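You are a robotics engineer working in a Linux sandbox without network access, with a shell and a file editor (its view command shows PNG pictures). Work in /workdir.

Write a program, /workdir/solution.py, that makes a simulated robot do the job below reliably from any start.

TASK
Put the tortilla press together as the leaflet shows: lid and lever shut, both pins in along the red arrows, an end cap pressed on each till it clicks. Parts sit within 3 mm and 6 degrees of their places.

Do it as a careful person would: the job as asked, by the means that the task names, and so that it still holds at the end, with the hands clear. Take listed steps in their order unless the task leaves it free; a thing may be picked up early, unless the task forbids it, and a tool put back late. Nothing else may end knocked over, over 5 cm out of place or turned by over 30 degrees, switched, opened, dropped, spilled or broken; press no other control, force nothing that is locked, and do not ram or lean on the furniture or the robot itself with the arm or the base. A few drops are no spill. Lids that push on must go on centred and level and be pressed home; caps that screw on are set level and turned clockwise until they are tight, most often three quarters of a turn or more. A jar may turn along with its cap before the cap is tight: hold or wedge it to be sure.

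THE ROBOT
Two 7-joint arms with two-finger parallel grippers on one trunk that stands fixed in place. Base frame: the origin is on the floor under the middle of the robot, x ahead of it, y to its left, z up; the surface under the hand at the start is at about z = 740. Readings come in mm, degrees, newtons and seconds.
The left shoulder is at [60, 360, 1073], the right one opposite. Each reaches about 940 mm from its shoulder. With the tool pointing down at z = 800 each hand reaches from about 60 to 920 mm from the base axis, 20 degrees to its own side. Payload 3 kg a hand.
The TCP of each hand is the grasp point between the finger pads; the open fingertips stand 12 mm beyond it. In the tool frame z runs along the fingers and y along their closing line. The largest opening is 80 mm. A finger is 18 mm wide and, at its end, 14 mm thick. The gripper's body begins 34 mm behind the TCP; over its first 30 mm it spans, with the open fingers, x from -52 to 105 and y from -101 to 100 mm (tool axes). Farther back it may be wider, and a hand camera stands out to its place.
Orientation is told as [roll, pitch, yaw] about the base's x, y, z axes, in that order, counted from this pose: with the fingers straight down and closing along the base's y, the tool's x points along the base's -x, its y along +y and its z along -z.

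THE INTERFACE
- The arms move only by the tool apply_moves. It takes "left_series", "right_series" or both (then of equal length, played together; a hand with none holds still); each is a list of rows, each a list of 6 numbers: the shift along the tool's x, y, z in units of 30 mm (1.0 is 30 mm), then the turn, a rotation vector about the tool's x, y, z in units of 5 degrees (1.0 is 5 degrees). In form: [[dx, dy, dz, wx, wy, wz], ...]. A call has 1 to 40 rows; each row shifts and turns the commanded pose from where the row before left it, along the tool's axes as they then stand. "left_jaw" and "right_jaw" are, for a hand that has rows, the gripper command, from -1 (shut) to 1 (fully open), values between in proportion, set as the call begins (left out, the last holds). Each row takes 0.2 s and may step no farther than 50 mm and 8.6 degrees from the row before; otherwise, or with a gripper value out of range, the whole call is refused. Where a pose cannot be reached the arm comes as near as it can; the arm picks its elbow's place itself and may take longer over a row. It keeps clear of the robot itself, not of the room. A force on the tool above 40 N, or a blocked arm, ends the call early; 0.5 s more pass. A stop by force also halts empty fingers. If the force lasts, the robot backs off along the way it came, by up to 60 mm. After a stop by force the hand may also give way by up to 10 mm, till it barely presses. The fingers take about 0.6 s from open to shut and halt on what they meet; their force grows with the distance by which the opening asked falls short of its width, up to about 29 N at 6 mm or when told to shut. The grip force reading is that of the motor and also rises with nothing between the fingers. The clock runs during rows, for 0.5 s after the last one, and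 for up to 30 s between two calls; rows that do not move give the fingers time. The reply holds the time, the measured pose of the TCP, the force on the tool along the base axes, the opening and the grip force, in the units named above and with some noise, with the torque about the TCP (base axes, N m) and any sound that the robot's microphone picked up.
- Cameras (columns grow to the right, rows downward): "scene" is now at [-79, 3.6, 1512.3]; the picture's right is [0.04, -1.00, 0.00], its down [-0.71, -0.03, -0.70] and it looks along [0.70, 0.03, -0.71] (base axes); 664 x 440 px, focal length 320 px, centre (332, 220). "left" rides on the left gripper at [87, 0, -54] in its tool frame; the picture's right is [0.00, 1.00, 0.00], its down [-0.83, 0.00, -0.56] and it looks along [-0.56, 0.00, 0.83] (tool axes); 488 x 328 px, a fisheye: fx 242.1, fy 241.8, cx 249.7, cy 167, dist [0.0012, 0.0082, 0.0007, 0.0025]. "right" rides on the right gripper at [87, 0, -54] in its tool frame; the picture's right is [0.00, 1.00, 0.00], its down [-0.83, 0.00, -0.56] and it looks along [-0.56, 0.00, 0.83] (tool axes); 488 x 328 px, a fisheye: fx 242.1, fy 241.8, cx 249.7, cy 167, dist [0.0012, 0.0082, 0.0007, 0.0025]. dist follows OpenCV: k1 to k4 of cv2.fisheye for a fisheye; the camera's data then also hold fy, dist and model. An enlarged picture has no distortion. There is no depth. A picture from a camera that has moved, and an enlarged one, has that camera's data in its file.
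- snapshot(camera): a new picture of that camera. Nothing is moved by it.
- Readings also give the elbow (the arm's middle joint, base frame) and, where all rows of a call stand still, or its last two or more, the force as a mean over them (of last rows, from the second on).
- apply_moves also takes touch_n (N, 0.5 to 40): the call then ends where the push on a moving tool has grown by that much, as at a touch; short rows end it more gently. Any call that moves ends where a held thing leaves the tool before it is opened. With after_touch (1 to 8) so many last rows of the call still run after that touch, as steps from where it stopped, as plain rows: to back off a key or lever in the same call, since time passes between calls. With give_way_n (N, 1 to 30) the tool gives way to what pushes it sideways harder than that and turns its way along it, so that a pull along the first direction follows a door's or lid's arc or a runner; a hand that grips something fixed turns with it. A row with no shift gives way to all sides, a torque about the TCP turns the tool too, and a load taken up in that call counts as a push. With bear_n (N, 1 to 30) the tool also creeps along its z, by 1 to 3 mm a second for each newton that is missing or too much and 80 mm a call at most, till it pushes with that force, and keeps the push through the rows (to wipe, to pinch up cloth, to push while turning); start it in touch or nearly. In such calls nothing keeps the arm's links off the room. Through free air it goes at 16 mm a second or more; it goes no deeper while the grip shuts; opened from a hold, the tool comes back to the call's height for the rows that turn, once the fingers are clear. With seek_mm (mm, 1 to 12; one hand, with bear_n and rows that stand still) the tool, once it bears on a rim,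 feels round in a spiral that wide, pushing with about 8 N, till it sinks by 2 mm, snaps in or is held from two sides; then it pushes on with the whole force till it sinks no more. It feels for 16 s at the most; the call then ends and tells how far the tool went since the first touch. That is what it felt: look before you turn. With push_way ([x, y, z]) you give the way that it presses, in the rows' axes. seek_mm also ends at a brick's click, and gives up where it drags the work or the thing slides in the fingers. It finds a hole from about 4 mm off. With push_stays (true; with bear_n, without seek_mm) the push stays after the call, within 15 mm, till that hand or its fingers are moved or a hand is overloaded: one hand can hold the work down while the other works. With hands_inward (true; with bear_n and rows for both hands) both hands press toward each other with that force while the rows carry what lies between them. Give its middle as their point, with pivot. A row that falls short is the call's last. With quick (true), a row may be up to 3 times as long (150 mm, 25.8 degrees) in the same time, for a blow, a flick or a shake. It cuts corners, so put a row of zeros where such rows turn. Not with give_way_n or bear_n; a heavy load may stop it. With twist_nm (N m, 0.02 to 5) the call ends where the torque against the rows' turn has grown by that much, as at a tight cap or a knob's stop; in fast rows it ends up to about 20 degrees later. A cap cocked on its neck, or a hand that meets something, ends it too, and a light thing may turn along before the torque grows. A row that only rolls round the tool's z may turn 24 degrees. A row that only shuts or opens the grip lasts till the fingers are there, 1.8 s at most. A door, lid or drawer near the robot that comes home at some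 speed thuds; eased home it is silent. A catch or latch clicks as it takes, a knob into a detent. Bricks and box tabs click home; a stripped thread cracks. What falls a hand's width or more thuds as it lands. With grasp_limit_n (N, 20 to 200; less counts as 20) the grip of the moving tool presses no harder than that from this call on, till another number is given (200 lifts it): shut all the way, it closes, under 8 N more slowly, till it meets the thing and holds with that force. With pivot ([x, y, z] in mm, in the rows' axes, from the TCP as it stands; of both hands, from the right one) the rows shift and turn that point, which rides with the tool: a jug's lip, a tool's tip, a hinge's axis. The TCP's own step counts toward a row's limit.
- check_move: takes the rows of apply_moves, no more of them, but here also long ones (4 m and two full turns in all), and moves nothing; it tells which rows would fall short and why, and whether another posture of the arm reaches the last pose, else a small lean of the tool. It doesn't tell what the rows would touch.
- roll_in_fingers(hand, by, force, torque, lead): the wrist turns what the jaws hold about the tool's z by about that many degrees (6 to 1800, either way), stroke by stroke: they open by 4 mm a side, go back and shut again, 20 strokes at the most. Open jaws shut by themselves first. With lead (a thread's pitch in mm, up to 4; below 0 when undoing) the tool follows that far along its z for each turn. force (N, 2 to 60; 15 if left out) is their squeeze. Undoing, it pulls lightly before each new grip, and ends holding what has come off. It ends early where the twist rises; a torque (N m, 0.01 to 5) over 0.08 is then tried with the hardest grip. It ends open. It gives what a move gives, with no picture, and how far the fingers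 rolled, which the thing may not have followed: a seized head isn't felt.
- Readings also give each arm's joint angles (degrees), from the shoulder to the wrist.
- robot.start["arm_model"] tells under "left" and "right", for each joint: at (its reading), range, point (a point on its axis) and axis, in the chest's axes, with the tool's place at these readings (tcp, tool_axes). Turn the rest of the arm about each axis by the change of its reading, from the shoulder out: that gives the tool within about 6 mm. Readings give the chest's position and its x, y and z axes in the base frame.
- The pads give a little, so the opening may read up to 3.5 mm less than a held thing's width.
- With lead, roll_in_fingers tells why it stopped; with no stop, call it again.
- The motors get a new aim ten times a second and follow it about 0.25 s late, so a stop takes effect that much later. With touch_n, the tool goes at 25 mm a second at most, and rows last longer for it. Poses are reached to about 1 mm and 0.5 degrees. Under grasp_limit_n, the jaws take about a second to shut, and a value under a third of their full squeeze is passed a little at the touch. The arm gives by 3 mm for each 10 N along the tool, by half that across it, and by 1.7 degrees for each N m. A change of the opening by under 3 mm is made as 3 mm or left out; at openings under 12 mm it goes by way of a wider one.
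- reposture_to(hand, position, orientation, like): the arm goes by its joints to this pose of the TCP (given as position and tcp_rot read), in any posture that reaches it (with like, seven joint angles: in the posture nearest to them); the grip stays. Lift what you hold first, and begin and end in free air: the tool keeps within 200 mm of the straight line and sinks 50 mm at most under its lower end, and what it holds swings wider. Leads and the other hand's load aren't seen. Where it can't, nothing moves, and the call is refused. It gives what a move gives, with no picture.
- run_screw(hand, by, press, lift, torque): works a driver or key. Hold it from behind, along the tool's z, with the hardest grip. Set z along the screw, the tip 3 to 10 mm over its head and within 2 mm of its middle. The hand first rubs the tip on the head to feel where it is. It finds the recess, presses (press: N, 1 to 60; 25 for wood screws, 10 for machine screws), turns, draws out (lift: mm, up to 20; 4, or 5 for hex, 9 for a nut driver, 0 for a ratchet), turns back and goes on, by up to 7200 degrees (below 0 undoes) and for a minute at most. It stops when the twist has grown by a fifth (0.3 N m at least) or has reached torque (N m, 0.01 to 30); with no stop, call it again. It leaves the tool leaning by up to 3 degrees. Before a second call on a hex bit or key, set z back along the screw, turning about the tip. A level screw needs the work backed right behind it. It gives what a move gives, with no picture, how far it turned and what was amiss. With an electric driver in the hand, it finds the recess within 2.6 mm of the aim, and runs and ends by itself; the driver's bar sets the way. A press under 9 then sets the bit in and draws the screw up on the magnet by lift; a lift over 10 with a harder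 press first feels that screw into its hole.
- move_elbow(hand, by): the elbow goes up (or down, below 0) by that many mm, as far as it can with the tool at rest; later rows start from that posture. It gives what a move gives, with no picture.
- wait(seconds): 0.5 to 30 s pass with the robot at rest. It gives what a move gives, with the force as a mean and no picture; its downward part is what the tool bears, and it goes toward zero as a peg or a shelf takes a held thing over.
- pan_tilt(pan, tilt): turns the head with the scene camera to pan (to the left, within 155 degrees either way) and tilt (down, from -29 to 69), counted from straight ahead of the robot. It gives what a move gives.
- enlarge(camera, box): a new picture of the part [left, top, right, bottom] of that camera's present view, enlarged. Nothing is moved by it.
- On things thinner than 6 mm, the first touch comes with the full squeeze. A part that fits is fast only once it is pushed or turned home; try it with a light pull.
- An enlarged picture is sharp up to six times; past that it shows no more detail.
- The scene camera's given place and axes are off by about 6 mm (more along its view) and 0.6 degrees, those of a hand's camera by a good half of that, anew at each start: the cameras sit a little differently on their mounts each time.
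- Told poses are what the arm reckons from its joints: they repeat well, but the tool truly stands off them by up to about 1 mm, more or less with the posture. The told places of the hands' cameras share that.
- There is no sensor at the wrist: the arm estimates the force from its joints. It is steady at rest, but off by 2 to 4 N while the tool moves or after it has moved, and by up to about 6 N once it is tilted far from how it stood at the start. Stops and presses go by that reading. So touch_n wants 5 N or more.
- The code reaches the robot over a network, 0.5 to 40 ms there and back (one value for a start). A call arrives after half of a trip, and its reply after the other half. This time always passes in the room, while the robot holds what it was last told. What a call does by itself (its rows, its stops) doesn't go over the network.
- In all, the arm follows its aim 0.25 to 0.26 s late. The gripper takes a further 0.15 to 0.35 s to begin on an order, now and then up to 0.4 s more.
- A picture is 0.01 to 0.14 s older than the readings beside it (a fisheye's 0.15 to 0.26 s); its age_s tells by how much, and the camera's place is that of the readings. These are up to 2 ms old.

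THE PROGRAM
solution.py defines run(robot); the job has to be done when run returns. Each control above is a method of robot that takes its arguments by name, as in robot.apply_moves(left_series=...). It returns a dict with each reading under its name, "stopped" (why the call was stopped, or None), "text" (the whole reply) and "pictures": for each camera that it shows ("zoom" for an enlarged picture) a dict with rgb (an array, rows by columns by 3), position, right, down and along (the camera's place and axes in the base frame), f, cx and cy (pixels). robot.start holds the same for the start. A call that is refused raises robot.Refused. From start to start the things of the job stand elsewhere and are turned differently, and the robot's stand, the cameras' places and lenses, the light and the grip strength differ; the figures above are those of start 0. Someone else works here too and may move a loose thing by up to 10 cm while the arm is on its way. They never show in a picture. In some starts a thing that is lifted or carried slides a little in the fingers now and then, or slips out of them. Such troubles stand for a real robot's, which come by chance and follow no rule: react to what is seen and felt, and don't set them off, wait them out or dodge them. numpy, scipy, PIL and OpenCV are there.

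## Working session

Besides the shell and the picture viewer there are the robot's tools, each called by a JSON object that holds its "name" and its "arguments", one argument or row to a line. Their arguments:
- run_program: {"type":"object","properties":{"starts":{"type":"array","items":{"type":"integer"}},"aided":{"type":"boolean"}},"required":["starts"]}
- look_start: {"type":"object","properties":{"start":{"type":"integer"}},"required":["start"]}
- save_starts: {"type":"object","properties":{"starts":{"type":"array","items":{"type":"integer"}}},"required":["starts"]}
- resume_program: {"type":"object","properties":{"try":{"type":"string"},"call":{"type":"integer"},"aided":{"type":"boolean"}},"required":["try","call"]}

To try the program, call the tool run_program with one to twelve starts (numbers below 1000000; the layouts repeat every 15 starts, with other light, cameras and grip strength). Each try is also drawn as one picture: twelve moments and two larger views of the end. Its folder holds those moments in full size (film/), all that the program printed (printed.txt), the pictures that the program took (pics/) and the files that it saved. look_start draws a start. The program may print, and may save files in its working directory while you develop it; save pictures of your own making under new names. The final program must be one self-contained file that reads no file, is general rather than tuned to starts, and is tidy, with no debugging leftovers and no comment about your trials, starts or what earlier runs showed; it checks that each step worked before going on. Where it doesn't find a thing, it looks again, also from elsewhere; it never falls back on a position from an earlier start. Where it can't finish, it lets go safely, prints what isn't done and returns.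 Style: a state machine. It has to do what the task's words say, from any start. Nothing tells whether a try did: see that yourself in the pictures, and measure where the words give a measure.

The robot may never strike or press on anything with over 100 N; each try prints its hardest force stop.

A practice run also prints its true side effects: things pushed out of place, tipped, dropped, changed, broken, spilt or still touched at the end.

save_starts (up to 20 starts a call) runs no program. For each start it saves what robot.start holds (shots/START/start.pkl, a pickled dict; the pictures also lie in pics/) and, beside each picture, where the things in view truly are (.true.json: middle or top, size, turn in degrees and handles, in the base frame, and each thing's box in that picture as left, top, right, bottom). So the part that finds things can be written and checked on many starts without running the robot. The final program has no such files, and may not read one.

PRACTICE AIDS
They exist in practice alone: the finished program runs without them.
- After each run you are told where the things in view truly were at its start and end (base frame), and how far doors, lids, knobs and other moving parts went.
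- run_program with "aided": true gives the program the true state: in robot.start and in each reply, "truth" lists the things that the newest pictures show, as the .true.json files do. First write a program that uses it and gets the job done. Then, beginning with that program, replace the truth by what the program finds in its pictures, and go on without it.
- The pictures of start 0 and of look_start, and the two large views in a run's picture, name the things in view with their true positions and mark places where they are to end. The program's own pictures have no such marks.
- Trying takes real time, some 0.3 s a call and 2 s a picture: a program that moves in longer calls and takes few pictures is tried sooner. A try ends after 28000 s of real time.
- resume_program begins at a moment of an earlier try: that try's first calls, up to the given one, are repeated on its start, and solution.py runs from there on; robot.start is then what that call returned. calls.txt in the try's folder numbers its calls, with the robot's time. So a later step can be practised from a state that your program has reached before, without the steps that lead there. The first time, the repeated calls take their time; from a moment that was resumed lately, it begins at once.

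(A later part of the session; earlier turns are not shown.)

```bash
cd /workdir && cat src/30_vision.py src/40_world.py
```

```text
# ---------------------------------------------------------------- vision

class Camera:
    """How far a camera truly sits from where it is said to be."""

    def __init__(self, shift, tilt):
        self.pose = Pose()
        self.slack = np.repeat([shift, tilt], 3)


def told_pose(picture):
    u, _, vt = np.linalg.svd(np.column_stack([picture["right"], picture["down"], picture["along"]]))
    return Pose(picture["position"], u @ vt)


def stitched(tiles):
    """One picture out of several enlargements that were taken from the same place."""
    f = float(np.median([tile["f"] for tile in tiles]))
    spans = np.array([(np.array([[0, 0], tile["rgb"].shape[1::-1]]) - [tile["cx"], tile["cy"]]) * f / tile["f"]
                      for tile in tiles])
    centre = -spans[:, 0].min(0)
    size = tuple(int(n) for n in spans[:, 1].max(0) + centre)
    total = np.zeros((size[1], size[0], 4), np.float32)
    for tile, span in zip(tiles, spans):
        rows, columns = (np.minimum(np.arange(n), np.arange(n)[::-1]) + 0.01 for n in tile["rgb"].shape[:2])
        weight = np.outer(rows, columns)[..., None]
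        scale = f / tile["f"]
        shift = span[0] + centre + (scale - 1) / 2
        total += cv2.warpAffine(np.dstack([tile["rgb"] * weight, weight]).astype(np.float32),
                                np.array([[scale, 0, shift[0]], [0, scale, shift[1]]]), size)
    covered = total[..., 3] > 0
    rgb = total[..., :3] / np.maximum(total[..., 3:], 1e-9)
    rgb[~covered] = np.median(rgb[covered], axis=0)
    return dict(tiles[0], rgb=rgb.round().astype(np.uint8), f=f, cx=centre[0], cy=centre[1])


class View:
    """An undistorted picture; `hands` lists the (shape, pose) of grippers that may hide things in it."""

    def __init__(self, picture, camera, hands=()):
        self.rgb, self.camera, self.hands = picture["rgb"], camera, list(hands)
        self.told = told_pose(picture)
        self.f, self.centre = picture["f"], np.array([picture["cx"], picture["cy"]]) - 0.5
        self.size = np.array(self.rgb.shape[1::-1])
        self.image = cv2.GaussianBlur(np.log(self.rgb.astype(np.float32) + 25), (0, 0), 1.0)

    @property
    def pose(self):
        return self.told @ self.camera.pose

    def redness(self):
        excess = self.image[..., 0] - self.image[..., 1:].max(2)
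        return np.clip((excess - 0.42) / 0.2, 0, 1)

    def project(self, points):
        seen = self.pose.inv(points)
        return self.centre + self.f * seen[:, :2] / np.maximum(seen[:, 2:], 1.0)

    def shows(self, points, blockers=()):
        pixels = self.project(points)
        shown = ((pixels > 3) & (pixels < self.size - 4)).all(1)
        eye = self.pose.p
        for shape, pose in [*blockers, *self.hands]:
            rays, middle = unit(points - eye), pose(shape.middle) - eye
            near = np.flatnonzero(shown & (np.linalg.norm(np.cross(rays, middle), axis=1) < shape.radius))
            if len(near):
                shown[near] = ~shape.hides(pose.inv(points[near]), pose.inv(eye))
        return shown

    def sample(self, image, pixels):
        pixels = pixels.astype(np.float32)
        return cv2.remap(image, pixels[..., 0], pixels[..., 1], cv2.INTER_LINEAR, borderMode=cv2.BORDER_REPLICATE)

    def edges_near(self, pixels, normals, reach):
        """Offset and sharpness (0 to 1) of the three clearest edges within `reach` pixels along each normal."""
        offsets = np.arange(-reach - 2, reach + 3)
        lines = pixels[:, None] + offsets[:, None] * normals[:, None]
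        beside = 2 * normals[:, None, ::-1] * [1, -1]
        colours = sum(self.sample(self.image, lines + k * beside) for k in (-1, 0, 1)) / 3
        slope = np.linalg.norm(colours[:, 2:] - colours[:, :-2], axis=2) / 2
        before, here, after = slope[:, :-2], slope[:, 1:-1], slope[:, 2:]
        peaks = np.where((here > before) & (here >= after), here, 0)
        fraction = np.clip(0.5 * (before - after) / np.minimum(before - 2 * here + after, -1e-9), -0.5, 0.5)
        best = np.argsort(-peaks, axis=1)[:, :3]
        strength = np.take_along_axis(peaks, best, 1) ** 2
        return offsets[2:-2][best] + np.take_along_axis(fraction, best, 1), strength / (strength + 0.04 ** 2)

    def unexplained(self, known):
        """A mask of the picture: 0 on the known (shape, pose) pairs, 1 elsewhere."""
        mask = np.ones(self.rgb.shape[:2], np.float32)
        for shape, pose in known:
            for solid in shape.solids:
                if self.pose.inv(pose(solid.corners))[:, 2].min() > 10:
                    cv2.fillConvexPoly(mask, cv2.convexHull(self.project(pose(solid.corners)).astype(np.int32)), 0)
        return cv2.erode(mask, np.ones((5, 5)))

    def plan_maps(self, corner, cells, cell, z, mask):
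        """The plane at height z seen from above: eight maps of edges by their direction, then one of red."""
        fine = cell / 2
        to_camera = self.pose.inv
        lens = np.array([[self.f, 0, self.centre[0]], [0, self.f, self.centre[1]], [0, 0, 1]])
        warp = lens @ np.column_stack([fine * to_camera.R[:, :2], to_camera([*corner, z])])
        step = fine * self.f / max(to_camera([*(corner + cells * fine), z])[2], 30.0)
        image = cv2.GaussianBlur(self.image, (0, 0), 0.4 * step) if step > 1.5 else self.image
        plan, red, mask = (cv2.warpPerspective(source, warp, tuple(int(n) for n in 2 * cells), borderMode=border,
                                               flags=cv2.INTER_LINEAR | cv2.WARP_INVERSE_MAP)
                           for source, border in ((image, cv2.BORDER_REPLICATE), (self.redness, cv2.BORDER_CONSTANT),
                                                  (mask, cv2.BORDER_CONSTANT)))
        gx, gy = (cv2.Sobel(plan, -1, *order, scale=1 / 8) for order in ((1, 0), (0, 1)))
        cosine, sine = (gx * gx - gy * gy).sum(2), (2 * gx * gy).sum(2)
        power = np.hypot(cosine, sine) + 1e-9
        sharpness = mask * power / (power + 0.05 ** 2)
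        maps = []
        for angle in np.arange(8) * np.pi / 4:
            agreement = np.maximum((cosine * math.cos(angle) + sine * math.sin(angle)) / power, 0)
            maps.append(cv2.blur(cv2.dilate(sharpness * agreement ** 2, np.ones((3, 3))), (3, 3))[::2, ::2])
        maps = [maps[k] - 0.4 * maps[k - 4] for k in range(8)]
        return maps + [np.ascontiguousarray((red * mask)[::2, ::2])]


def search(view, shape, lies, middle, reach, cell, known=(), count=3):
    """The likeliest poses of a shape, best first.

    Each lie gives a height and an orientation; it is tried at all places within `reach` (x, y) of `middle`.
    """
    half = np.ceil(np.broadcast_to(reach, 2) / cell).astype(int)
    border = math.ceil((shape.radius + norm(shape.middle) + 20) / cell)
    corner = middle[:2] - (half + border) * cell
    wide, high = 2 * half + 1
    eye = view.pose.p
    mask = view.unexplained([*known, *view.hands])
    maps = functools.lru_cache(maxsize=None)(lambda z: view.plan_maps(corner, 2 * (half + border) + 1, cell, z, mask))
    skin, red = shape.skin
    best, which = np.full((high, wide), -1, np.float32), np.zeros((high, wide), int)
    for index, lie in enumerate(lies):
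        pose = Pose([*middle[:2], lie.p[2]], lie.R)
        points, ways, weights = shape.outline(pose.inv(eye))
        order = np.searchsorted(np.cumsum(weights), (np.arange(64) + 0.5) / 64 * weights.sum())
        points, ways = pose(points[order]), ways[order] @ pose.R.T
        sights = (points - eye) / (points - eye)[:, 2:]
        ways = ways - ways[:, 2:] * sights
        kinds = np.round(np.arctan2(ways[:, 0], -ways[:, 1]) * 8 / np.pi).astype(int) % 8
        if red.any():
            points = np.vstack([points, pose(skin[red][np.linspace(0, red.sum() - 1, 24).astype(int)])])
            kinds = np.r_[kinds, np.full(24, 8)]
        levels = np.round(points[:, 2] / (8 * cell)) * 8 * cell
        points = eye + (points - eye) * ((levels - eye[2]) / (points[:, 2] - eye[2]))[:, None]
        places = np.clip(np.round((points[:, :2] - middle[:2]) / cell).astype(int) + border, 0, 2 * border)
        score = np.zeros((high, wide), np.float32)
        for level, kind, (i, j) in zip(levels, kinds, places):
            score += maps(level)[kind][j:j + high, i:i + wide]
        score /= len(kinds)
        which[score > best] = index
        best = np.maximum(best, score)
    found = []
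    apart = max(1, round(0.25 * shape.radius / cell))
    for _ in range(count):
        j, i = np.unravel_index(np.argmax(best), best.shape)
        if best[j, i] <= 0:
            break
        lie = lies[which[j, i]]
        found.append((float(best[j, i]), Pose([*(middle[:2] + ([i, j] - half) * cell), lie.p[2]], lie.R)))
        best[max(0, j - apart):j + apart + 1, max(0, i - apart):i + apart + 1] = -1
    return found


class Guess:
    """A shape at a pose; `slack` tells how far that may be off, in mm and degrees along its own axes."""

    def __init__(self, shape, pose, slack, views=None):
        self.shape, self.pose, self.slack, self.views = shape, pose, np.array(slack, float), views
        self.support = 0.0      # the share of its visible outline that lies on edges of the pictures
        self.shown = 0.0        # the length of that outline in mm
        self.score = 0.0        # how sure it is that the thing is there


class Match:
    """The outline of a guess in a view, and the edges of the picture near it; lengths are in mm."""

    def __init__(self, view, guess, blockers, reach):
        self.view, self.guess = view, guess
        camera = view.pose
        points, ways, weights = guess.shape.outline(guess.pose.inv(camera.p))
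        points, ways = guess.pose(points), ways @ guess.pose.R.T
        self.normals = np.cross(unit(points - camera.p), ways)
        shown = view.shows(points, blockers) & (np.linalg.norm(self.normals, axis=1) > 0.3)
        self.points, self.normals, self.weights = points[shown], unit(self.normals[shown]), weights[shown]
        if shown.any():
            pixels = view.project(self.points)
            across = unit((view.project(self.points + 0.1 * ways[shown]) - pixels)[:, ::-1] * [1, -1])
            rate = ((view.project(self.points + 0.1 * self.normals) - pixels) * across).sum(1)[:, None] / 0.1
            self.pixel = float(np.median(1 / np.abs(rate)))
            self.reach = max(reach, 2.5 * self.pixel)
            offsets, self.sharpness = view.edges_near(pixels, across, math.ceil(self.reach / self.pixel))
            self.offsets = offsets / rate

    def leverage(self, frame):
        """How the outline moves along its normals as the frame shifts and turns along its own axes."""
        turning = np.radians(np.cross(self.points - frame.p, self.normals))
        return np.hstack([self.normals @ frame.R, turning @ frame.R])

    def pull(self, moved, width):
        """Where each point is drawn to and how firmly, once the outline has moved that far."""
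        shares = self.sharpness * np.exp(-0.5 * ((self.offsets - moved[:, None]) / width) ** 2)
        total = shares.sum(1)
        return (shares * self.offsets).sum(1) / (total + 1e-9), self.weights * total / (total + 0.15)

    def support(self):
        tolerance = 0.45 + 0.9 * self.pixel
        return self.weights @ (self.sharpness * np.exp(-0.5 * (self.offsets / tolerance) ** 2)).max(1)


def fit(views, guesses, blockers=(), cameras=(), reaches=(6, 4, 2.5, 1.5, 1)):
    """Moves the guesses, and the listed cameras, till the outlines lie on the edges in the views."""
    bodies = [*guesses, *cameras]
    starts = [body.pose for body in bodies]
    columns = {body: slice(6 * k, 6 * k + 6) for k, body in enumerate(bodies)}
    stiffness = 1 / np.concatenate([body.slack for body in bodies]) ** 2

    def matches(reach):
        every = (Match(view, guess, [*blockers, *((g.shape, g.pose) for g in guesses
                                                  if g is not guess and view in (g.views or views))], reach)
                 for guess in guesses for view in guess.views or views)
        return [match for match in every if len(match.points)]

    for reach in reaches:
        found = matches(reach)
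        slopes = [np.zeros((len(match.points), len(stiffness))) for match in found]
        for match, slope in zip(found, slopes):
            slope[:, columns[match.guess]] = match.leverage(match.guess.pose)
            if match.view.camera in columns:
                slope[:, columns[match.view.camera]] = -match.leverage(match.view.pose)
        strain = np.concatenate([np.r_[(start.inv @ body.pose).p, turn_vector(start.R.T @ body.pose.R)]
                                 for start, body in zip(starts, bodies)])
        step = np.zeros(len(stiffness))
        for share in (0.5, 0.4, 0.33, 0.33):
            matrix, force = np.diag(stiffness), -stiffness * strain
            for match, slope in zip(found, slopes):
                goal, weights = match.pull(slope @ step, share * match.reach)
                weights = weights / (0.4 ** 2 + match.pixel ** 2 + (0.2 * match.reach) ** 2)
                matrix = matrix + slope.T @ (weights[:, None] * slope)
                force = force + slope.T @ (weights * goal)
            step = np.linalg.solve(matrix, force)
        for body in bodies:
            body.pose = body.pose @ Pose(step[columns[body]][:3], turn(step[columns[body]][3:]))
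    found = matches(reaches[-1])
    for guess in guesses:
        own = [match for match in found if match.guess is guess]
        weight = sum(match.weights.sum() for match in own)
        guess.shown = weight * guess.shape.spacing
        guess.support = sum(match.support() for match in own) / max(weight, 1e-9)


# ---------------------------------------------------------------- the things and where they are

TABLE_Z = 740.0


class Grip:
    """The tool in a thing's axes: closing along x, its camera toward `way` * y, its fingers pitched toward +y."""

    def __init__(self, y, z, way, width, opening, pitch=0, frame=Pose()):
        self.pose = frame @ Pose([0, y, z], rx(pitch) @ frame_along(-EZ, way * EY))
        self.width, self.opening = width, opening


def rolled(pose, roll):
    return pose @ Pose(R=ry(roll))


def both_ways(*angles):
    return (0, *(side * angle for angle in angles for side in (1, -1)))


PITCHES = both_ways(10, 20, 30)
HANDLE = Pose(HANDLE_START, frame_along(np.cross(EX, HANDLE_WAY)))


def spine_grips(places):
    return [Grip(y, 27, way, 14, 40, pitch) for pitch in PITCHES for way in (1, -1) for y in places]


def bar_grips(places, rolls=(0,)):
    return [Grip(y, 7, way, 14, 28, pitch, rolled(Pose(), roll))
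            for pitch in PITCHES for way in (-1, 1) for y in places for roll in rolls]


def handle_grips():
    return [Grip(y, z, way, 16, 26, pitch, rolled(HANDLE, roll + side)) for z in (4, 8) for roll in both_ways(15, 30, 34)
            for pitch in both_ways(15) for way in (1, -1) for y in (20, 40, 60) for side in (0, 90, 180, 270)]


def ear_grips(hole):
    return [Grip(hole[1], hole[2] + 5, way, 48, 80, pitch) for pitch in PITCHES for way in (1, -1)]


class Kind:
    """What is known beforehand about a sort of thing: how it is searched for, and how it is gripped."""

    def __init__(self, name, shape, cell, yaws, lies=(Pose(),), twins=(), slack=(6, 6, 0.2, 0.03, 0.03, 5), enough=0.45,
                 grips=(), spare_grips=(), rolls=(0,), rises=(0,)):
        self.name, self.shape, self.cell, self.yaws = name, shape, cell, yaws
        self.lies = lies                    # its poses at yaw 0 when it rests on a level face
        self.twins = [Pose(), *twins]       # turns that leave it looking much the same
        self.slack, self.enough = np.array(slack, float), enough
        self.grips = grips                  # by which it is fitted to the press, best first
        self.spare_grips = spare_grips      # by which it is only brought within reach
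        self.rolls = rolls                  # turns about its y by which a grip may differ
        self.rises = rises                  # and mm by which it may be higher

    def poses(self, height, lies=None):
        return [Pose(lie.p + height * EZ, rz(yaw) @ lie.R) for lie in lies or self.lies for yaw in self.yaws]


def yaws(step, low=0, high=360):
    return np.arange(low, high, step)


HALF_TURN = Pose(R=rz(180))
ON_PIN_REST, ON_CAP_REST = Pose(30 * EZ), Pose(29 * EZ)

TABLE_KIND = Kind("table", TABLE, 8, yaws(2, -4, 5), slack=(20, 20, 0.1, 0.01, 0.01, 2), enough=0.15)
LEAFLET_KIND = Kind("leaflet", LEAFLET, 6, yaws(3, -45, 46), slack=(10, 10, 0.2, 0.03, 0.03, 3), enough=0.2)
BASE_KIND = Kind("base", BASE, 4, yaws(5), twins=[HALF_TURN], enough=0.4)
LID_KIND = Kind("lid", LID, 4, yaws(6), slack=(6, 6, 1.5, 1, 1, 5),
                grips=spine_grips([12]), spare_grips=spine_grips([12, -45, 70]))
LEVER_KIND = Kind("lever", LEVER, 3, yaws(4), [Pose(14 * EZ)], [rolled(Pose(), roll) for roll in (90, 180, 270)],
                  slack=(6, 6, 6, 4, 4, 4), grips=bar_grips([85, 70, 100, 55, 115]),
                  spare_grips=bar_grips([85, 55, 115, 25], (0, 90, 180, 270)) + handle_grips(),
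                  rolls=both_ways(5, 10), rises=(0, 2, 4))
PIN_KIND = Kind("pin", PIN, 1.5, yaws(6), [Pose(9 * EZ, rx(-5))], slack=(3, 3, 1.5, 2, 0.1, 6),
                grips=[Grip(0, 3, -1, 17, 36)],
                spare_grips=[Grip(0, 3, way, 17, 36, pitch) for pitch in PITCHES for way in (-1, 1)],
                rolls=both_ways(5, 10, 15, 20, 25), rises=(0, 1.5))
CAP_KIND = Kind("cap", CAP, 1.5, yaws(15), [Pose(9 * EZ)], [HALF_TURN], slack=(3, 3, 1.5, 2, 0.1, 15),
                grips=[Grip(-7.5, 10, 1, 17, 30, 35), Grip(-5, 10, -1, 17, 30, 25)],
                spare_grips=[Grip(0, 7, way, 17, 32, pitch) for pitch in PITCHES for way in (-1, 1)],
                rolls=both_ways(5, 10, 15), rises=(0, 1))
PIN_REST_KIND = Kind("pin rest", PIN_REST, 3, yaws(5, 0, 180), twins=[HALF_TURN], enough=0.35)
CAP_REST_KIND = Kind("cap rest", CAP_REST, 3, yaws(5, 0, 180), enough=0.35)
LEVER_REST_KIND = Kind("lever rest", LEVER_REST, 3, yaws(4, 0, 180), twins=[HALF_TURN], enough=0.35)


class Step:
    """A part, its seat on the base, and the way out of that seat to where the part is free."""

    def __init__(self, name, kind, seat, out, sides, hole):
        self.name, self.kind, self.seat, self.out, self.sides, self.hole = name, kind, seat, out, sides, hole
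        self.rolls = kind.rolls if kind in (PIN_KIND, CAP_KIND) else (0,)


def hinge_steps(name, kind, seat, sides, hole):
    return [Step(name, kind, seat, 28 * EZ, sides, hole),
            Step("pin of the " + name, PIN_KIND, Pose(hole + 30 * EX, rz(90)), 68 * EX, ["right"], hole),
            Step("cap of the " + name, CAP_KIND, Pose(hole - 32.5 * EX, rz(-90)), -19 * EX, ["left"], hole)]


STEPS = (hinge_steps("lid", LID_KIND, Pose(PLATE_TOP * EZ), ["left", "right"], LOW_BORE)
         + hinge_steps("lever", LEVER_KIND, Pose(TALL_BORE), ["right", "left"], TALL_BORE))
BACKING = Grip(-19.3, 6, -1, 0, 0, 25)      # shut fingertips against the head of a pin
PRESSING = Grip(-22.3, 5, 1, 0, 0, 35)      # and against the end of a cap


@functools.lru_cache(maxsize=None)
def press_shape(done):
    """The base with the parts of that many steps on it."""
    return press_shape(done - 1).joined(STEPS[done - 1].kind.shape, STEPS[done - 1].seat) if done else BASE


class Thing:
    def __init__(self, kind):
        self.kind, self.name, self.shape = kind, kind.name, kind.shape
        self.pose = None        # None while it is not found, or in a hand

    @property
    def body(self):
        return self.shape, self.pose

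    @property
    def middle(self):
        return self.pose(self.shape.middle)


def clearance(shape, pose, bodies, limit=30.0):
    """The least distance, up to `limit`, between a shape at a pose and some (shape, pose) pairs."""
    least = limit
    middle, inverse = pose(shape.middle), pose.inv
    for other, where in bodies:
        if norm(where(other.middle) - middle) < shape.radius + other.radius + least:
            points = (inverse @ where)(other.skin[0])
            near = ((points > shape.low - least) & (points < shape.high + least)).all(1)
            if near.any():
                least = min(least, shape.distances(points[near]).min())
    return least


class World:
    def __init__(self):
        self.table, self.leaflet, self.base = Thing(TABLE_KIND), Thing(LEAFLET_KIND), Thing(BASE_KIND)
        self.pin_rest, self.cap_rest = Thing(PIN_REST_KIND), Thing(CAP_REST_KIND)
        self.rests = [Thing(LEVER_REST_KIND), self.pin_rest, self.cap_rest]
        self.loose = [Thing(step.kind) for step in STEPS]       # the parts that are not on the press yet

    @property
    def done(self):
        return len(STEPS) - len(self.loose)

    @property
    def things(self):
        return sorted([self.leaflet, self.base, *self.loose, *self.rests],
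                      key=lambda thing: (thing.kind in (PIN_KIND, CAP_KIND), thing in self.rests))

    def parts(self, kind, base=None):
        """The loose parts of a kind that have been found, the nearest to the base first."""
        found = [thing for thing in self.loose if thing.kind is kind and thing.pose]
        return sorted(found, key=lambda thing: norm(thing.middle - (base or self.base.pose).p))

    def used_up(self, index, base):
        """The loose parts that are taken for the steps up to that one."""
        kinds = [step.kind for step in STEPS[self.done:index + 1]]
        return [thing for kind in set(kinds) for thing in self.parts(kind, base)[:kinds.count(kind)]]

    def bodies(self, *left_out):
        return [thing.body for thing in self.things if thing.pose and thing not in left_out]

    def count_in(self, thing):
        """Makes a part that is seated a piece of the press."""
        self.loose.remove(thing)
        self.base.shape = press_shape(self.done)

    def count_out(self):
        """Takes the last step back, so that it is checked again."""
        self.loose.append(Thing(STEPS[self.done - 1].kind))
        self.base.shape = press_shape(self.done)

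    def on_table(self, points, margin=0.0):
        points = self.table.pose.inv(np.atleast_2d(points))
        return bool((points[:, 0] > margin).all() and (np.abs(points[:, 1]) < 600 - margin).all())

    def haunts(self, thing):
        """Where a thing may be, as (poses, middle, reach): groups of areas, the likeliest group first."""
        kind = thing.kind
        if thing is self.table:
            return [[(kind.poses(TABLE_Z), np.array([540.0, 100.0]), (200, 300))]]
        corner = self.table.pose.p[:2]
        if thing is self.leaflet:
            return [[(kind.poses(TABLE_Z), corner + [480, 0], (250, 500))]]
        groups = [[(kind.poses(TABLE_Z), corner + [290, y], (290, 200)) for y in (-400, 0, 400)]]
        for rest, sort, lie in ((self.pin_rest, PIN_KIND, ON_PIN_REST), (self.cap_rest, CAP_KIND, ON_CAP_REST)):
            if kind is sort and rest.pose:
                groups.insert(0, [(kind.poses(TABLE_Z, [lie]), rest.middle, 55)])
        if self.base.pose and thing in self.loose:
            groups.append([(kind.poses(TABLE_Z + height), self.base.middle, 130) for height in (PLATE_TOP, 48)])
        return groups

    def nearby(self, thing, reach):
        """The haunt of a thing that has been seen, but only roughly."""
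        turns = thing.kind.yaws[1:4] - thing.kind.yaws[0]
        return [[([Pose(thing.pose.p, rz(yaw) @ thing.pose.R) for yaw in both_ways(*turns)], thing.pose.p, reach)]]

    def rate(self, thing, pose, views, others, reaches=(6, 4, 2.5, 1.5, 1), slack=None):
        """Fits a thing from that pose on; the guess gets a score, 0 where the thing cannot be there."""
        guess = Guess(thing.shape, pose, thing.kind.slack if slack is None else slack)
        fit(views, [guess], others, reaches=reaches)
        whole = thing.shape.outline(guess.pose.inv(views[0].pose.p))[2].sum() * thing.shape.spacing
        guess.score = guess.support * min(1.0, guess.shown / (0.3 * whole))
        skin, red = thing.shape.skin
        if red.any() and thing is not self.base:
            points = guess.pose(skin[red])
            points = points[views[0].shows(points, others)]
            if len(points):
                guess.score *= min(1.0, views[0].sample(views[0].redness, views[0].project(points)[None]).mean() / 0.6)
        return guess

    def find(self, thing, view, groups, left_out=()):
        """Searches one picture for a thing; tells whether it was found."""
        others = self.bodies(thing, *left_out)
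        for areas in groups:
            under = [self.base] if areas[0][0][0].p[2] > TABLE_Z + 25 else []
            known = self.bodies(thing, *left_out, *self.rests, *under)
            found = sorted((hit for area in areas for hit in search(view, thing.shape, *area, thing.kind.cell, known)),
                           key=lambda hit: -hit[0])
            guesses = [self.rate(thing, pose @ twin, [view], others, (1.5 * thing.kind.cell + 2, 4, 2.5, 1.5))
                       for score, pose in found[:4] if score > 0.7 * found[0][0] for twin in thing.kind.twins]
            for guess in sorted(guesses, key=lambda guess: -guess.score):
                if guess.score > thing.kind.enough and (thing is self.table or self.may_be(thing, guess.pose, others)):
                    thing.pose = guess.pose
                    return True
        return False

    def may_be(self, thing, pose, others):
        return self.on_table(pose(thing.shape.middle)) and clearance(thing.shape, pose, others) > -9
```

```bash
cd /workdir && cat src/50_arm.py src/60_plan.py
```

```text
# ---------------------------------------------------------------- the arms

class Trouble(Exception):
    """A step did not go as it should."""


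MOUNT = Pose([86.6, 0, -53.7], frame_along([-0.5616, 0, 0.8274], EY))       # a hand's camera in tool axes
FISHEYE_F, FISHEYE_CENTRE, FISHEYE_SIZE = 242.0, np.array([249.7, 167.0]), np.array([488, 328])
STILL = [[0.0] * 6]
PALM_ROOM = 3.0         # mm that the body of a hand stays farther from things than its fingers


def rows_through(poses):
    return [np.r_[a.inv(b.p) / 30, turn_vector(a.R.T @ b.R) / 5].tolist() for a, b in zip(poses, poses[1:])]


def room(tool, opening, bodies, limit=30.0):
    """How far a hand at that pose is from the bodies and the table, up to `limit`."""
    least = limit
    for shape, extra in ((PALM, PALM_ROOM), (fingers_shape(round(opening)), 0.0)):
        least = min(least, tool(shape.corners)[:, 2].min() - TABLE_Z - extra)
        least = clearance(shape, tool, bodies, least + extra) - extra
    return least


class Load:
    """A thing in a hand."""

    def __init__(self, thing, place, grip):
        self.thing, self.place, self.grip = thing, place, grip
        self.tries = 0


class Arm:
    def __init__(self, rig, side):
        self.rig, self.side = rig, side
        self.sign = 1 if side == "left" else -1
        self.shoulder = np.array([60.0, 360.0 * self.sign, 1073.0])
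        self.park = Pose([480, 510 * self.sign, 1050], DOWN)
        self.camera = Camera(3.0, 0.4)
        self.offset = np.zeros(3)       # from the told TCP to where the told camera puts it
        self.load = None
        self.told, self.opening, self.force = Pose(), 80.0, np.zeros(3)

    def read(self, reply):
        if self.side + "_position" in reply:
            angles = Rotation.from_euler("xyz", reply[self.side + "_tcp_rot"], degrees=True)
            self.told = Pose(reply[self.side + "_position"], angles.as_matrix() @ DOWN)
            self.opening = reply[self.side + "_opening"]
            self.force = np.array(reply.get(self.side + "_mean force", reply[self.side + "_contact_force"]))

    @property
    def pose(self):
        return self.told.shifted(self.offset)

    @property
    def hand(self):
        return [(PALM, self.pose), (fingers_shape(round(self.opening)), self.pose)]

    @property
    def other(self):
        return self.rig.arms["right" if self.side == "left" else "left"]

    def lean_and_twist(self, tool):
        """The tool's lean as a rotation vector, its yaw as the wrist gets there, and the middle of the wrist's range."""
        axis = tool.R[:, 2]
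        lean = unit([axis[1], -axis[0], 0]) * angle_between(-EZ, axis)
        middle = heading(tool.p - 207 * axis - self.shoulder) - 45 * self.sign
        return lean, middle + wrap(Pose(R=turn(-lean) @ tool.R).yaw - middle), middle

    def spans(self, tool, margin):
        """Whether the arm is long enough; the tool may hold many positions."""
        x, y, z = ((self.shoulder - tool.p) @ tool.R).T
        return np.hypot(np.hypot(x, y) - 88, z + 207) < 719.4 - margin

    def reaches(self, tool, margin=10.0):
        if tool.R[2, 2] > -0.5 or not self.spans(tool, margin):
            return False
        _, twist, middle = self.lean_and_twist(tool)
        return abs(twist - middle) < 155 - margin

    def line(self, start, goal, step):
        """Poses from start to goal, about `step` mm apart, that turn the wrist the way it can go."""
        (lean, twist, _), (lean_to, twist_to, _) = self.lean_and_twist(start), self.lean_and_twist(goal)
        count = math.ceil(max(norm(goal.p - start.p), 5 * math.hypot(norm(lean_to - lean), twist_to - twist), 0.01) / step)
        return [Pose(start.p + part * (goal.p - start.p),
                     turn(lean + part * (lean_to - lean)) @ rz(twist + part * (twist_to - twist)) @ DOWN)
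                for part in np.arange(1, count + 1) / count]

    def play(self, rows, **options):
        """Runs rows; tells whether a touch that was asked for ended them."""
        for first in range(0, len(rows), 38):
            reply = self.rig.call("apply_moves", **{self.side + "_series": rows[first:first + 38] + STILL * 2}, **options)
            if self.load and self.opening < 3:
                name, self.load = self.load.thing.name, None
                raise Trouble(f"the {name} slipped out of the {self.side} hand")
            if reply["stopped"] and "touch_n" not in options:
                raise Trouble(f"the {self.side} arm was stopped: {reply['stopped']}")
            if reply["stopped"]:
                return True
        return False

    def follow(self, poses, **options):
        touched = self.play(rows_through([self.pose, *poses]), **options)
        distance, angle = self.pose.gap(poses[-1])
        if not touched and (distance > 15 or angle > 6):
            raise Trouble(f"the {self.side} arm fell short by {distance:.0f} mm and {angle:.0f} degrees")
        return touched

    def move(self, goal, step=15, **options):
        return self.follow(self.line(self.pose, goal, step), **options)

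    def feel(self, goal, force=8):
        """Goes slowly, and tells whether it touched something on the way."""
        return self.move(goal, 4, touch_n=force)

    def settle(self, goal):
        for _ in range(4):
            distance, angle = self.pose.gap(goal)
            if distance < 0.25 and angle < 0.2:
                break
            self.move(goal, 6)

    def shift_rows(self, by, step):
        """Rows that shift the commanded pose, which under a load is not the measured one."""
        count = max(1, math.ceil(norm(by) / step))
        return [np.r_[by @ self.pose.R / (30 * count), 0, 0, 0].tolist()] * count

    def shift(self, by, step=10, **options):
        return self.play(self.shift_rows(by, step), **options)

    def jaws(self, opening):
        if opening == 0 or abs(opening - self.opening) > 2:
            self.play(STILL * 4, **{self.side + "_jaw": opening / 40 - 1})

    def free(self, tool, bodies, limit):
        """The clearance of the hand and its load at that pose, up to `limit`."""
        least = room(tool, self.opening, bodies, limit)
        if self.load:
            shape, pose = self.load.thing.shape, tool @ self.load.place
            least = clearance(shape, pose, bodies, min(least, pose(shape.corners)[:, 2].min() - TABLE_Z))
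        return least

    def routes(self, goal):
        """Ways to a goal that keep clear of what is known, the lowest first."""
        bodies = self.rig.world.bodies() + self.other.hand
        start, margin = self.pose, 18.0 if self.load else 35.0
        rise, sink = (self.free(pose, bodies, margin) for pose in (start, goal))
        for inward, height in itertools.product((0, 60, 150), (0, 70, 100, 130, 170, 220, 280)):
            first, last = (Pose([*pose.p[:2], max(pose.p[2], TABLE_Z + height)], pose.R) for pose in (start, goal))
            near_first, near_last = (pose.shifted(-inward * EX) for pose in (first, last))
            corners = [start, first, near_first, near_last, last, goal]
            limits = [min(rise, margin) - 3, min(rise, margin) - 3, margin, min(sink, margin) - 3, min(sink, margin) - 3]
            legs = [(self.line(a, b, 20 if self.load else 35), limit)
                    for a, b, limit in zip(corners, corners[1:], limits) if max(a.gap(b)) > 0.01]
            if all(self.reaches(pose, -8) and self.free(pose, bodies, limit + 1) >= limit
                   for leg, limit in legs for pose in leg):
                yield [leg for leg, _ in legs]

    def travel(self, goal):
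        if max(self.pose.gap(goal)) < 3:
            return
        legs = next(self.routes(goal), None)
        if legs is None:
            raise Trouble(f"there is no free way for the {self.side} arm")
        self.follow([pose for leg in legs for pose in [*leg, leg[-1]]])

    def look(self, middle, radius):
        """An enlarged view of a ball in the room."""
        self.rig.call("wait", seconds=0.5)
        seen = (self.pose @ MOUNT).inv(middle)
        pixel = FISHEYE_CENTRE + FISHEYE_F * unit(seen[:2]) * math.atan2(norm(seen[:2]), seen[2])
        half = min(FISHEYE_F * math.atan2(radius, norm(seen)), FISHEYE_SIZE[1] / 2)
        pixel = np.clip(pixel, half, FISHEYE_SIZE - half)
        reply = self.rig.call("enlarge", camera=self.side, box=np.r_[pixel - half, pixel + half].tolist())
        picture = reply["pictures"]["zoom"]
        self.offset = (told_pose(picture) @ MOUNT.inv).p - self.told.p
        return View(picture, self.camera, self.hand + self.other.hand)

    def viewpoints(self, point, distance, yaws):
        """Tool poses in reach and clear of things, from which the camera looks at a point in these directions."""
        bodies = self.rig.world.bodies() + self.other.hand
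        for farther, lean, yaw in itertools.product((0, 60, 130), (0, -15, -30), yaws):
            camera = Pose(R=rz(yaw) @ ry(lean) @ DOWN) @ MOUNT
            tool = Pose(point - (distance + farther) * camera.R[:, 2], camera.R) @ MOUNT.inv
            if self.reaches(tool, 15) and self.free(tool, bodies, 36) > 35:
                yield tool


class Rig:
    """The robot, with its readings kept up to date."""

    def __init__(self, robot, world):
        self.robot, self.world = robot, world
        self.arms = {side: Arm(self, side) for side in ("left", "right")}
        self.scene = Camera(6.0, 0.6)
        self.head = robot.start["head pan, tilt"]
        self.sounds = []
        for arm in self.arms.values():
            arm.read(robot.start)

    def call(self, control, **arguments):
        try:
            reply = getattr(self.robot, control)(**arguments)
        except self.robot.Refused as refusal:
            raise Trouble(f"{control} was refused: {refusal}") from refusal
        for arm in self.arms.values():
            arm.read(reply)
        if reply.get("heard"):
            self.sounds.append(str(reply["heard"]))
        return reply

    def overview(self):
        """A sharp picture of the whole table, put together from enlargements of the scene camera."""
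        self.call("wait", seconds=0.5)
        whole = View(self.call("snapshot", camera="scene")["pictures"]["scene"], self.scene)
        tiles = []
        for x, y in itertools.product((630, 930), (-380, 50, 480)):
            middle = np.array([[x, y, TABLE_Z]])
            half = whole.size * (whole.f * 300 / whole.pose.inv(middle)[0, 2] / whole.size[0])
            pixel = np.clip(whole.project(middle)[0], half, whole.size - half)
            reply = self.call("enlarge", camera="scene", box=np.r_[pixel - half, pixel + half].tolist())
            tiles.append(reply["pictures"]["zoom"])
        return View(stitched(tiles), self.scene, [body for arm in self.arms.values() for body in arm.hand])


# ---------------------------------------------------------------- planning

HOVER = 90.0        # mm that a hand stands back from a grip to look at it


def backed(tool, by):
    return tool @ Pose(-by * EZ)


class Seating:
    """How an arm works at the press: its grip, the seat as rolled for it, and how far short of that it stops."""

    def __init__(self, arm, grip, seat, short, cost):
        self.arm, self.grip, self.seat, self.short, self.cost = arm, grip, seat, short, cost


class Picking:
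    """How an arm takes a thing."""

    def __init__(self, arm, thing, grip, roll, rise):
        self.arm, self.thing, self.grip, self.roll, self.rise = arm, thing, grip, roll, rise

    @property
    def tool(self):
        return (rolled(self.thing.pose, self.roll) @ self.grip.pose).shifted(self.rise * EZ)


@functools.lru_cache(maxsize=None)
def approaches(index, grip):
    """The ways to a step's seat that keep a hand off the press, as (roll, short, tool poses in the base's axes)."""
    step, base, ways = STEPS[index], Pose(TABLE_Z * EZ), []
    for roll in step.rolls:
        for short in (8, 18, 28) if step.kind is PIN_KIND and grip.width else (0,):
            out = step.out if grip.width else 20 * unit(step.out)
            tools = [rolled(step.seat, roll).shifted(by) @ grip.pose for by in (short * unit(out), out)]
            if room(base @ tools[0], min(grip.opening, 32), [(press_shape(index), base)], 2) > 1:
                ways.append((roll, short, [*tools, tools[0].toward(tools[1], 0.5)]))
                break
    return ways


class Planner:
    """Chooses arms, grips and places that are in reach and clear of things."""

    def __init__(self, world, arms):
        self.world, self.arms = world, arms

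    def seatings(self, index, base, others, grips=None, margin=2.0):
        """The ways to work at a step's seat, roughly the best first; they cost more where they lean or are tight."""
        step = STEPS[index]
        for rank, grip in enumerate(grips or step.kind.grips):
            for (roll, short, tools), side in itertools.product(approaches(index, grip), step.sides):
                arm, tools, gap = self.arms[side], [base @ tool for tool in tools], 20.0
                if all(arm.reaches(tool, 6 + 2 * margin) for tool in tools):
                    for tool in tools:
                        gap = room(tool, grip.opening, others, gap) if gap > margin else gap
                    if gap > margin:
                        cost = abs(roll) + 100 / gap - 5 + 10 * rank / len(step.kind.grips)
                        yield Seating(arm, grip, rolled(step.seat, roll), short, cost)

    def seating(self, *arguments):
        return min(itertools.islice(self.seatings(*arguments), 3), key=lambda seating: seating.cost, default=None)

    def pickings(self, thing, grips, arms=None, others=None, margin=8.0):
        others = self.world.bodies(thing) if others is None else others
        kind = thing.kind
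        for roll, rise, grip, arm in itertools.product(kind.rolls, kind.rises, grips, arms or self.arms.values()):
            picking = Picking(arm, thing, grip, roll, rise)
            tool = picking.tool
            if (arm.reaches(tool, margin) and arm.reaches(backed(tool, HOVER), 0)
                    and all(room(backed(tool, by), grip.opening, others, 2) > 1 for by in (0, 25))):
                yield picking

    def fetching(self, thing, others=None):
        """The best way to take a part so that the same hand can fit it, as (picking, seating), or None."""
        around = self.world.bodies(thing, self.world.base)
        seatings = {}
        for seating in sorted(self.seatings(self.world.done, self.world.base.pose, around), key=lambda way: way.cost):
            seatings.setdefault((seating.arm, seating.grip), seating)
        for picking in self.pickings(thing, thing.kind.grips, others=others):
            if (picking.arm, picking.grip) in seatings:
                return picking, seatings[picking.arm, picking.grip]
        return None

    def tasks(self, first):
        """What the hands have to do at the press from a step on to the end of its hinge, as (step's index, grips)."""
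        last = first // 3 * 3 + 2
        return [(last - 1, [BACKING])] + [(index, STEPS[index].kind.grips) for index in range(last, first - 1, -1)]

    def hinge_cost(self, base, first, margin):
        """How awkward those tasks are with the base at that pose; infinite if one can't be done."""
        world, cost = self.world, 0.0
        if not world.on_table(base(FEET), 10):
            cost = 20.0 if first < 3 else math.inf
        for index, grips in self.tasks(first):
            others = world.bodies(world.base, *world.used_up(index, base))
            seating = self.seating(index, base, others, grips, margin)
            if seating is None:
                return math.inf
            cost += seating.cost
        return cost

    def blocks(self, base):
        """Whether the press at that pose would be in the way of taking the next parts."""
        for index in range(self.world.done, self.world.done // 3 * 3 + 3):
            kind, press = STEPS[index].kind, [(press_shape(index), base)]
            ways = [way for thing in self.world.parts(kind)
                    for way in itertools.islice(self.pickings(thing, kind.grips, others=[]), 4)]
            if ways and all(clearance(PALM, way.tool, press) < 12 for way in ways):
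                return True
        return False

    def work_places(self, spacing):
        """Poses of the base at which the present hinge can be finished, the best first."""
        world, base, poses, rated = self.world, self.world.base, [], []
        grid = np.array([[x, y, base.pose.p[2]] for x in range(540, 840, spacing) for y in range(-120, 300, spacing)])
        for yaw in range(-150, -49, 10):
            spanned = [np.any([self.arms[side].spans(Pose(grid, rz(yaw)) @ tools[0], 16) for grip in grips[:10]
                               for _, _, tools in approaches(index, grip) for side in STEPS[index].sides], axis=0)
                       for index, grips in self.tasks(world.done)]
            poses += [Pose(place, rz(yaw)) for place in grid[np.all(spanned, axis=0)]]
        others = world.bodies(base)
        for effort, pose in sorted(((norm(pose.p - base.pose.p) / 15 + abs(pose.yaw + 100) / 10, pose) for pose in poses),
                                   key=lambda pair: pair[0]):
            if sum(cost < effort + 2 for cost, _ in rated) >= 8:
                break
            gap = clearance(base.shape, pose, others, 20) if world.on_table(pose(FEET[:4]), 25) else 0
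            if gap > 7:
                cost = self.hinge_cost(pose, world.done, 4) + 100 / gap - 5
                if cost < math.inf:
                    later = min(self.hinge_cost(pose, 3, 4) / 2, 10) if world.done < 3 else 0
                    rated.append((effort + cost + later, pose))
        return (pose for _, pose in sorted(rated, key=lambda pair: pair[0]) if not self.blocks(pose))

    def tracks(self, goal, margin):
        """Ways for the base to slide to a goal without touching anything, the shortest first."""
        world, base = self.world, self.world.base
        start, others = base.pose, world.bodies(base)
        margin = min(margin, *(clearance(base.shape, pose, others) - 1 for pose in (start, goal)))
        feet = FEET if all(world.on_table(pose(FEET), 10) for pose in (start, goal)) else FEET[:4]
        short_turn = wrap(goal.yaw - start.yaw)
        detours = sorted(itertools.product(range(-75, 76, 25), repeat=2), key=norm)
        for detour, turning, shares in itertools.product(detours, (short_turn, short_turn - math.copysign(360, short_turn)),
                                                         ((0.5, 0.5), (0, 1), (0, 0), (1, 1))):
            if abs(turning) > 230:
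                continue
            via = (start.p + goal.p) / 2 + [*detour, 0]
            corners = np.array([[*start.p, 0], *([*via, share * turning] for share in shares), [*goal.p, turning]])
            track = [Pose(place[:3], rz(place[3]) @ start.R) for a, b in zip(corners, corners[1:]) if norm(b - a) > 1
                     for place in np.linspace(a, b, math.ceil(norm((b - a) * [1, 1, 1, 3]) / 9) + 1)[1:]]
            if all(world.on_table(pose(feet), 8) and clearance(base.shape, pose, others) > margin
                   for pose in track[::2]):
                yield track

    def sliding(self):
        """How to bring the base to a work place, as (picking, track), or None."""
        world, base = self.world, self.world.base
        grips = ear_grips(TALL_BORE) * (world.done < 5) + ear_grips(LOW_BORE) * (world.done < 2)
        grips += [Grip(TALL_BORE[1] + 45, 66, way, 14, 34, pitch) for pitch in PITCHES for way in (1, -1) if world.done > 4]
        pickings, others = list(self.pickings(base, grips)), world.bodies(base)
        places = ((goal, margin) for spacing, margin in ((18, 12), (8, 5))
                  for goal in itertools.islice(self.work_places(spacing), 12))
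        for goal, margin in places:
            for track, picking in itertools.product(itertools.islice(self.tracks(goal, margin), 8), pickings):
                tools = [pose @ picking.grip.pose for pose in track]
                twists = [picking.arm.lean_and_twist(tool)[1] for tool in [picking.tool, *tools]]
                if (np.abs(np.diff(twists)).max() < 90 and all(picking.arm.reaches(tool) for tool in tools)
                        and all(room(tool, 80, others, 9) > 8 for tool in tools[::-2])):
                    return picking, track
        return None

    def handover(self, thing):
        """How one hand takes the lever and the other takes it over, as (picking, lever's pose, seating), or None."""
        seatings = list(self.seatings(self.world.done, self.world.base.pose, self.world.bodies(thing, self.world.base)))
        for picking in self.pickings(thing, bar_grips([70, 55, 115, 130], (90, 180, 270))):
            for seating in seatings:
                given, taken = picking.grip.pose, seating.grip.pose
                apart = taken.p[1] - given.p[1]
                if (seating.arm is picking.arm or abs(apart) < 55
                        or given.R[1, 0] * apart > 0 or taken.R[1, 0] * apart < 0):
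                    continue
                inward = given.R[:, 2] - taken.R[:, 2]
                axes = frame_along(given.R[:, 2] + taken.R[:, 2], inward)
                held = Pose([560, 0, TABLE_Z + 190], frame_along(-EZ, -picking.arm.sign * EY) @ axes.T)
                pose = held @ Pose(-(given.p + taken.p) / 2)
                if picking.arm.reaches(pose @ given) and seating.arm.reaches(pose @ taken):
                    return picking, pose, seating
        return None

    def places(self, thing, near):
        """Free places on the table for a part, as things lying there, the nearest to a pose first."""
        world, kind = self.world, thing.kind
        others, middle = world.bodies(thing), thing.shape.middle
        poses = [Pose([x, y, TABLE_Z + lie.p[2]], rz(yaw) @ lie.R) @ Pose(-middle * [1, 1, 0])
                 for x in range(580, 860, 40) for y in range(-440, 520, 40) for yaw in yaws(30) for lie in kind.lies]
        poses.sort(key=lambda pose: norm(pose(middle) - near(middle)) + angle_between(pose.R[:, 1], near.R[:, 1]) / 2)
        for pose in poses:
            if world.on_table(pose(thing.shape.corners), 45) and clearance(thing.shape, pose, others) > 20:
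                laid = Thing(kind)
                laid.pose = pose
                yield laid

    def laying(self, arm, thing, grip, near):
        """A pose at which a hand can lay a part down and from which it can be fetched, or None."""
        others = self.world.bodies(thing)
        for laid in self.places(thing, near):
            down = next(self.pickings(laid, [grip], [arm], others, 20), None)
            if down and any(self.pickings(laid, laid.kind.grips[:10], others=others, margin=20)):
                return rolled(laid.pose, down.roll)
        return None

    def free_place(self, arm):
        pose = self.laying(arm, arm.load.thing, arm.load.grip, arm.pose @ arm.load.place)
        if pose is None:
            raise Trouble(f"there is no free place for the {arm.load.thing.name}")
        return pose

    def ferrying(self, thing):
        """How to lay a part where it can be fetched from, as (picking, its new pose), or None."""
        for picking in itertools.islice(self.pickings(thing, thing.kind.spare_grips, margin=1), 3):
            pose = self.laying(picking.arm, thing, picking.grip, thing.pose)
            if pose:
                return picking, pose
        return None
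```

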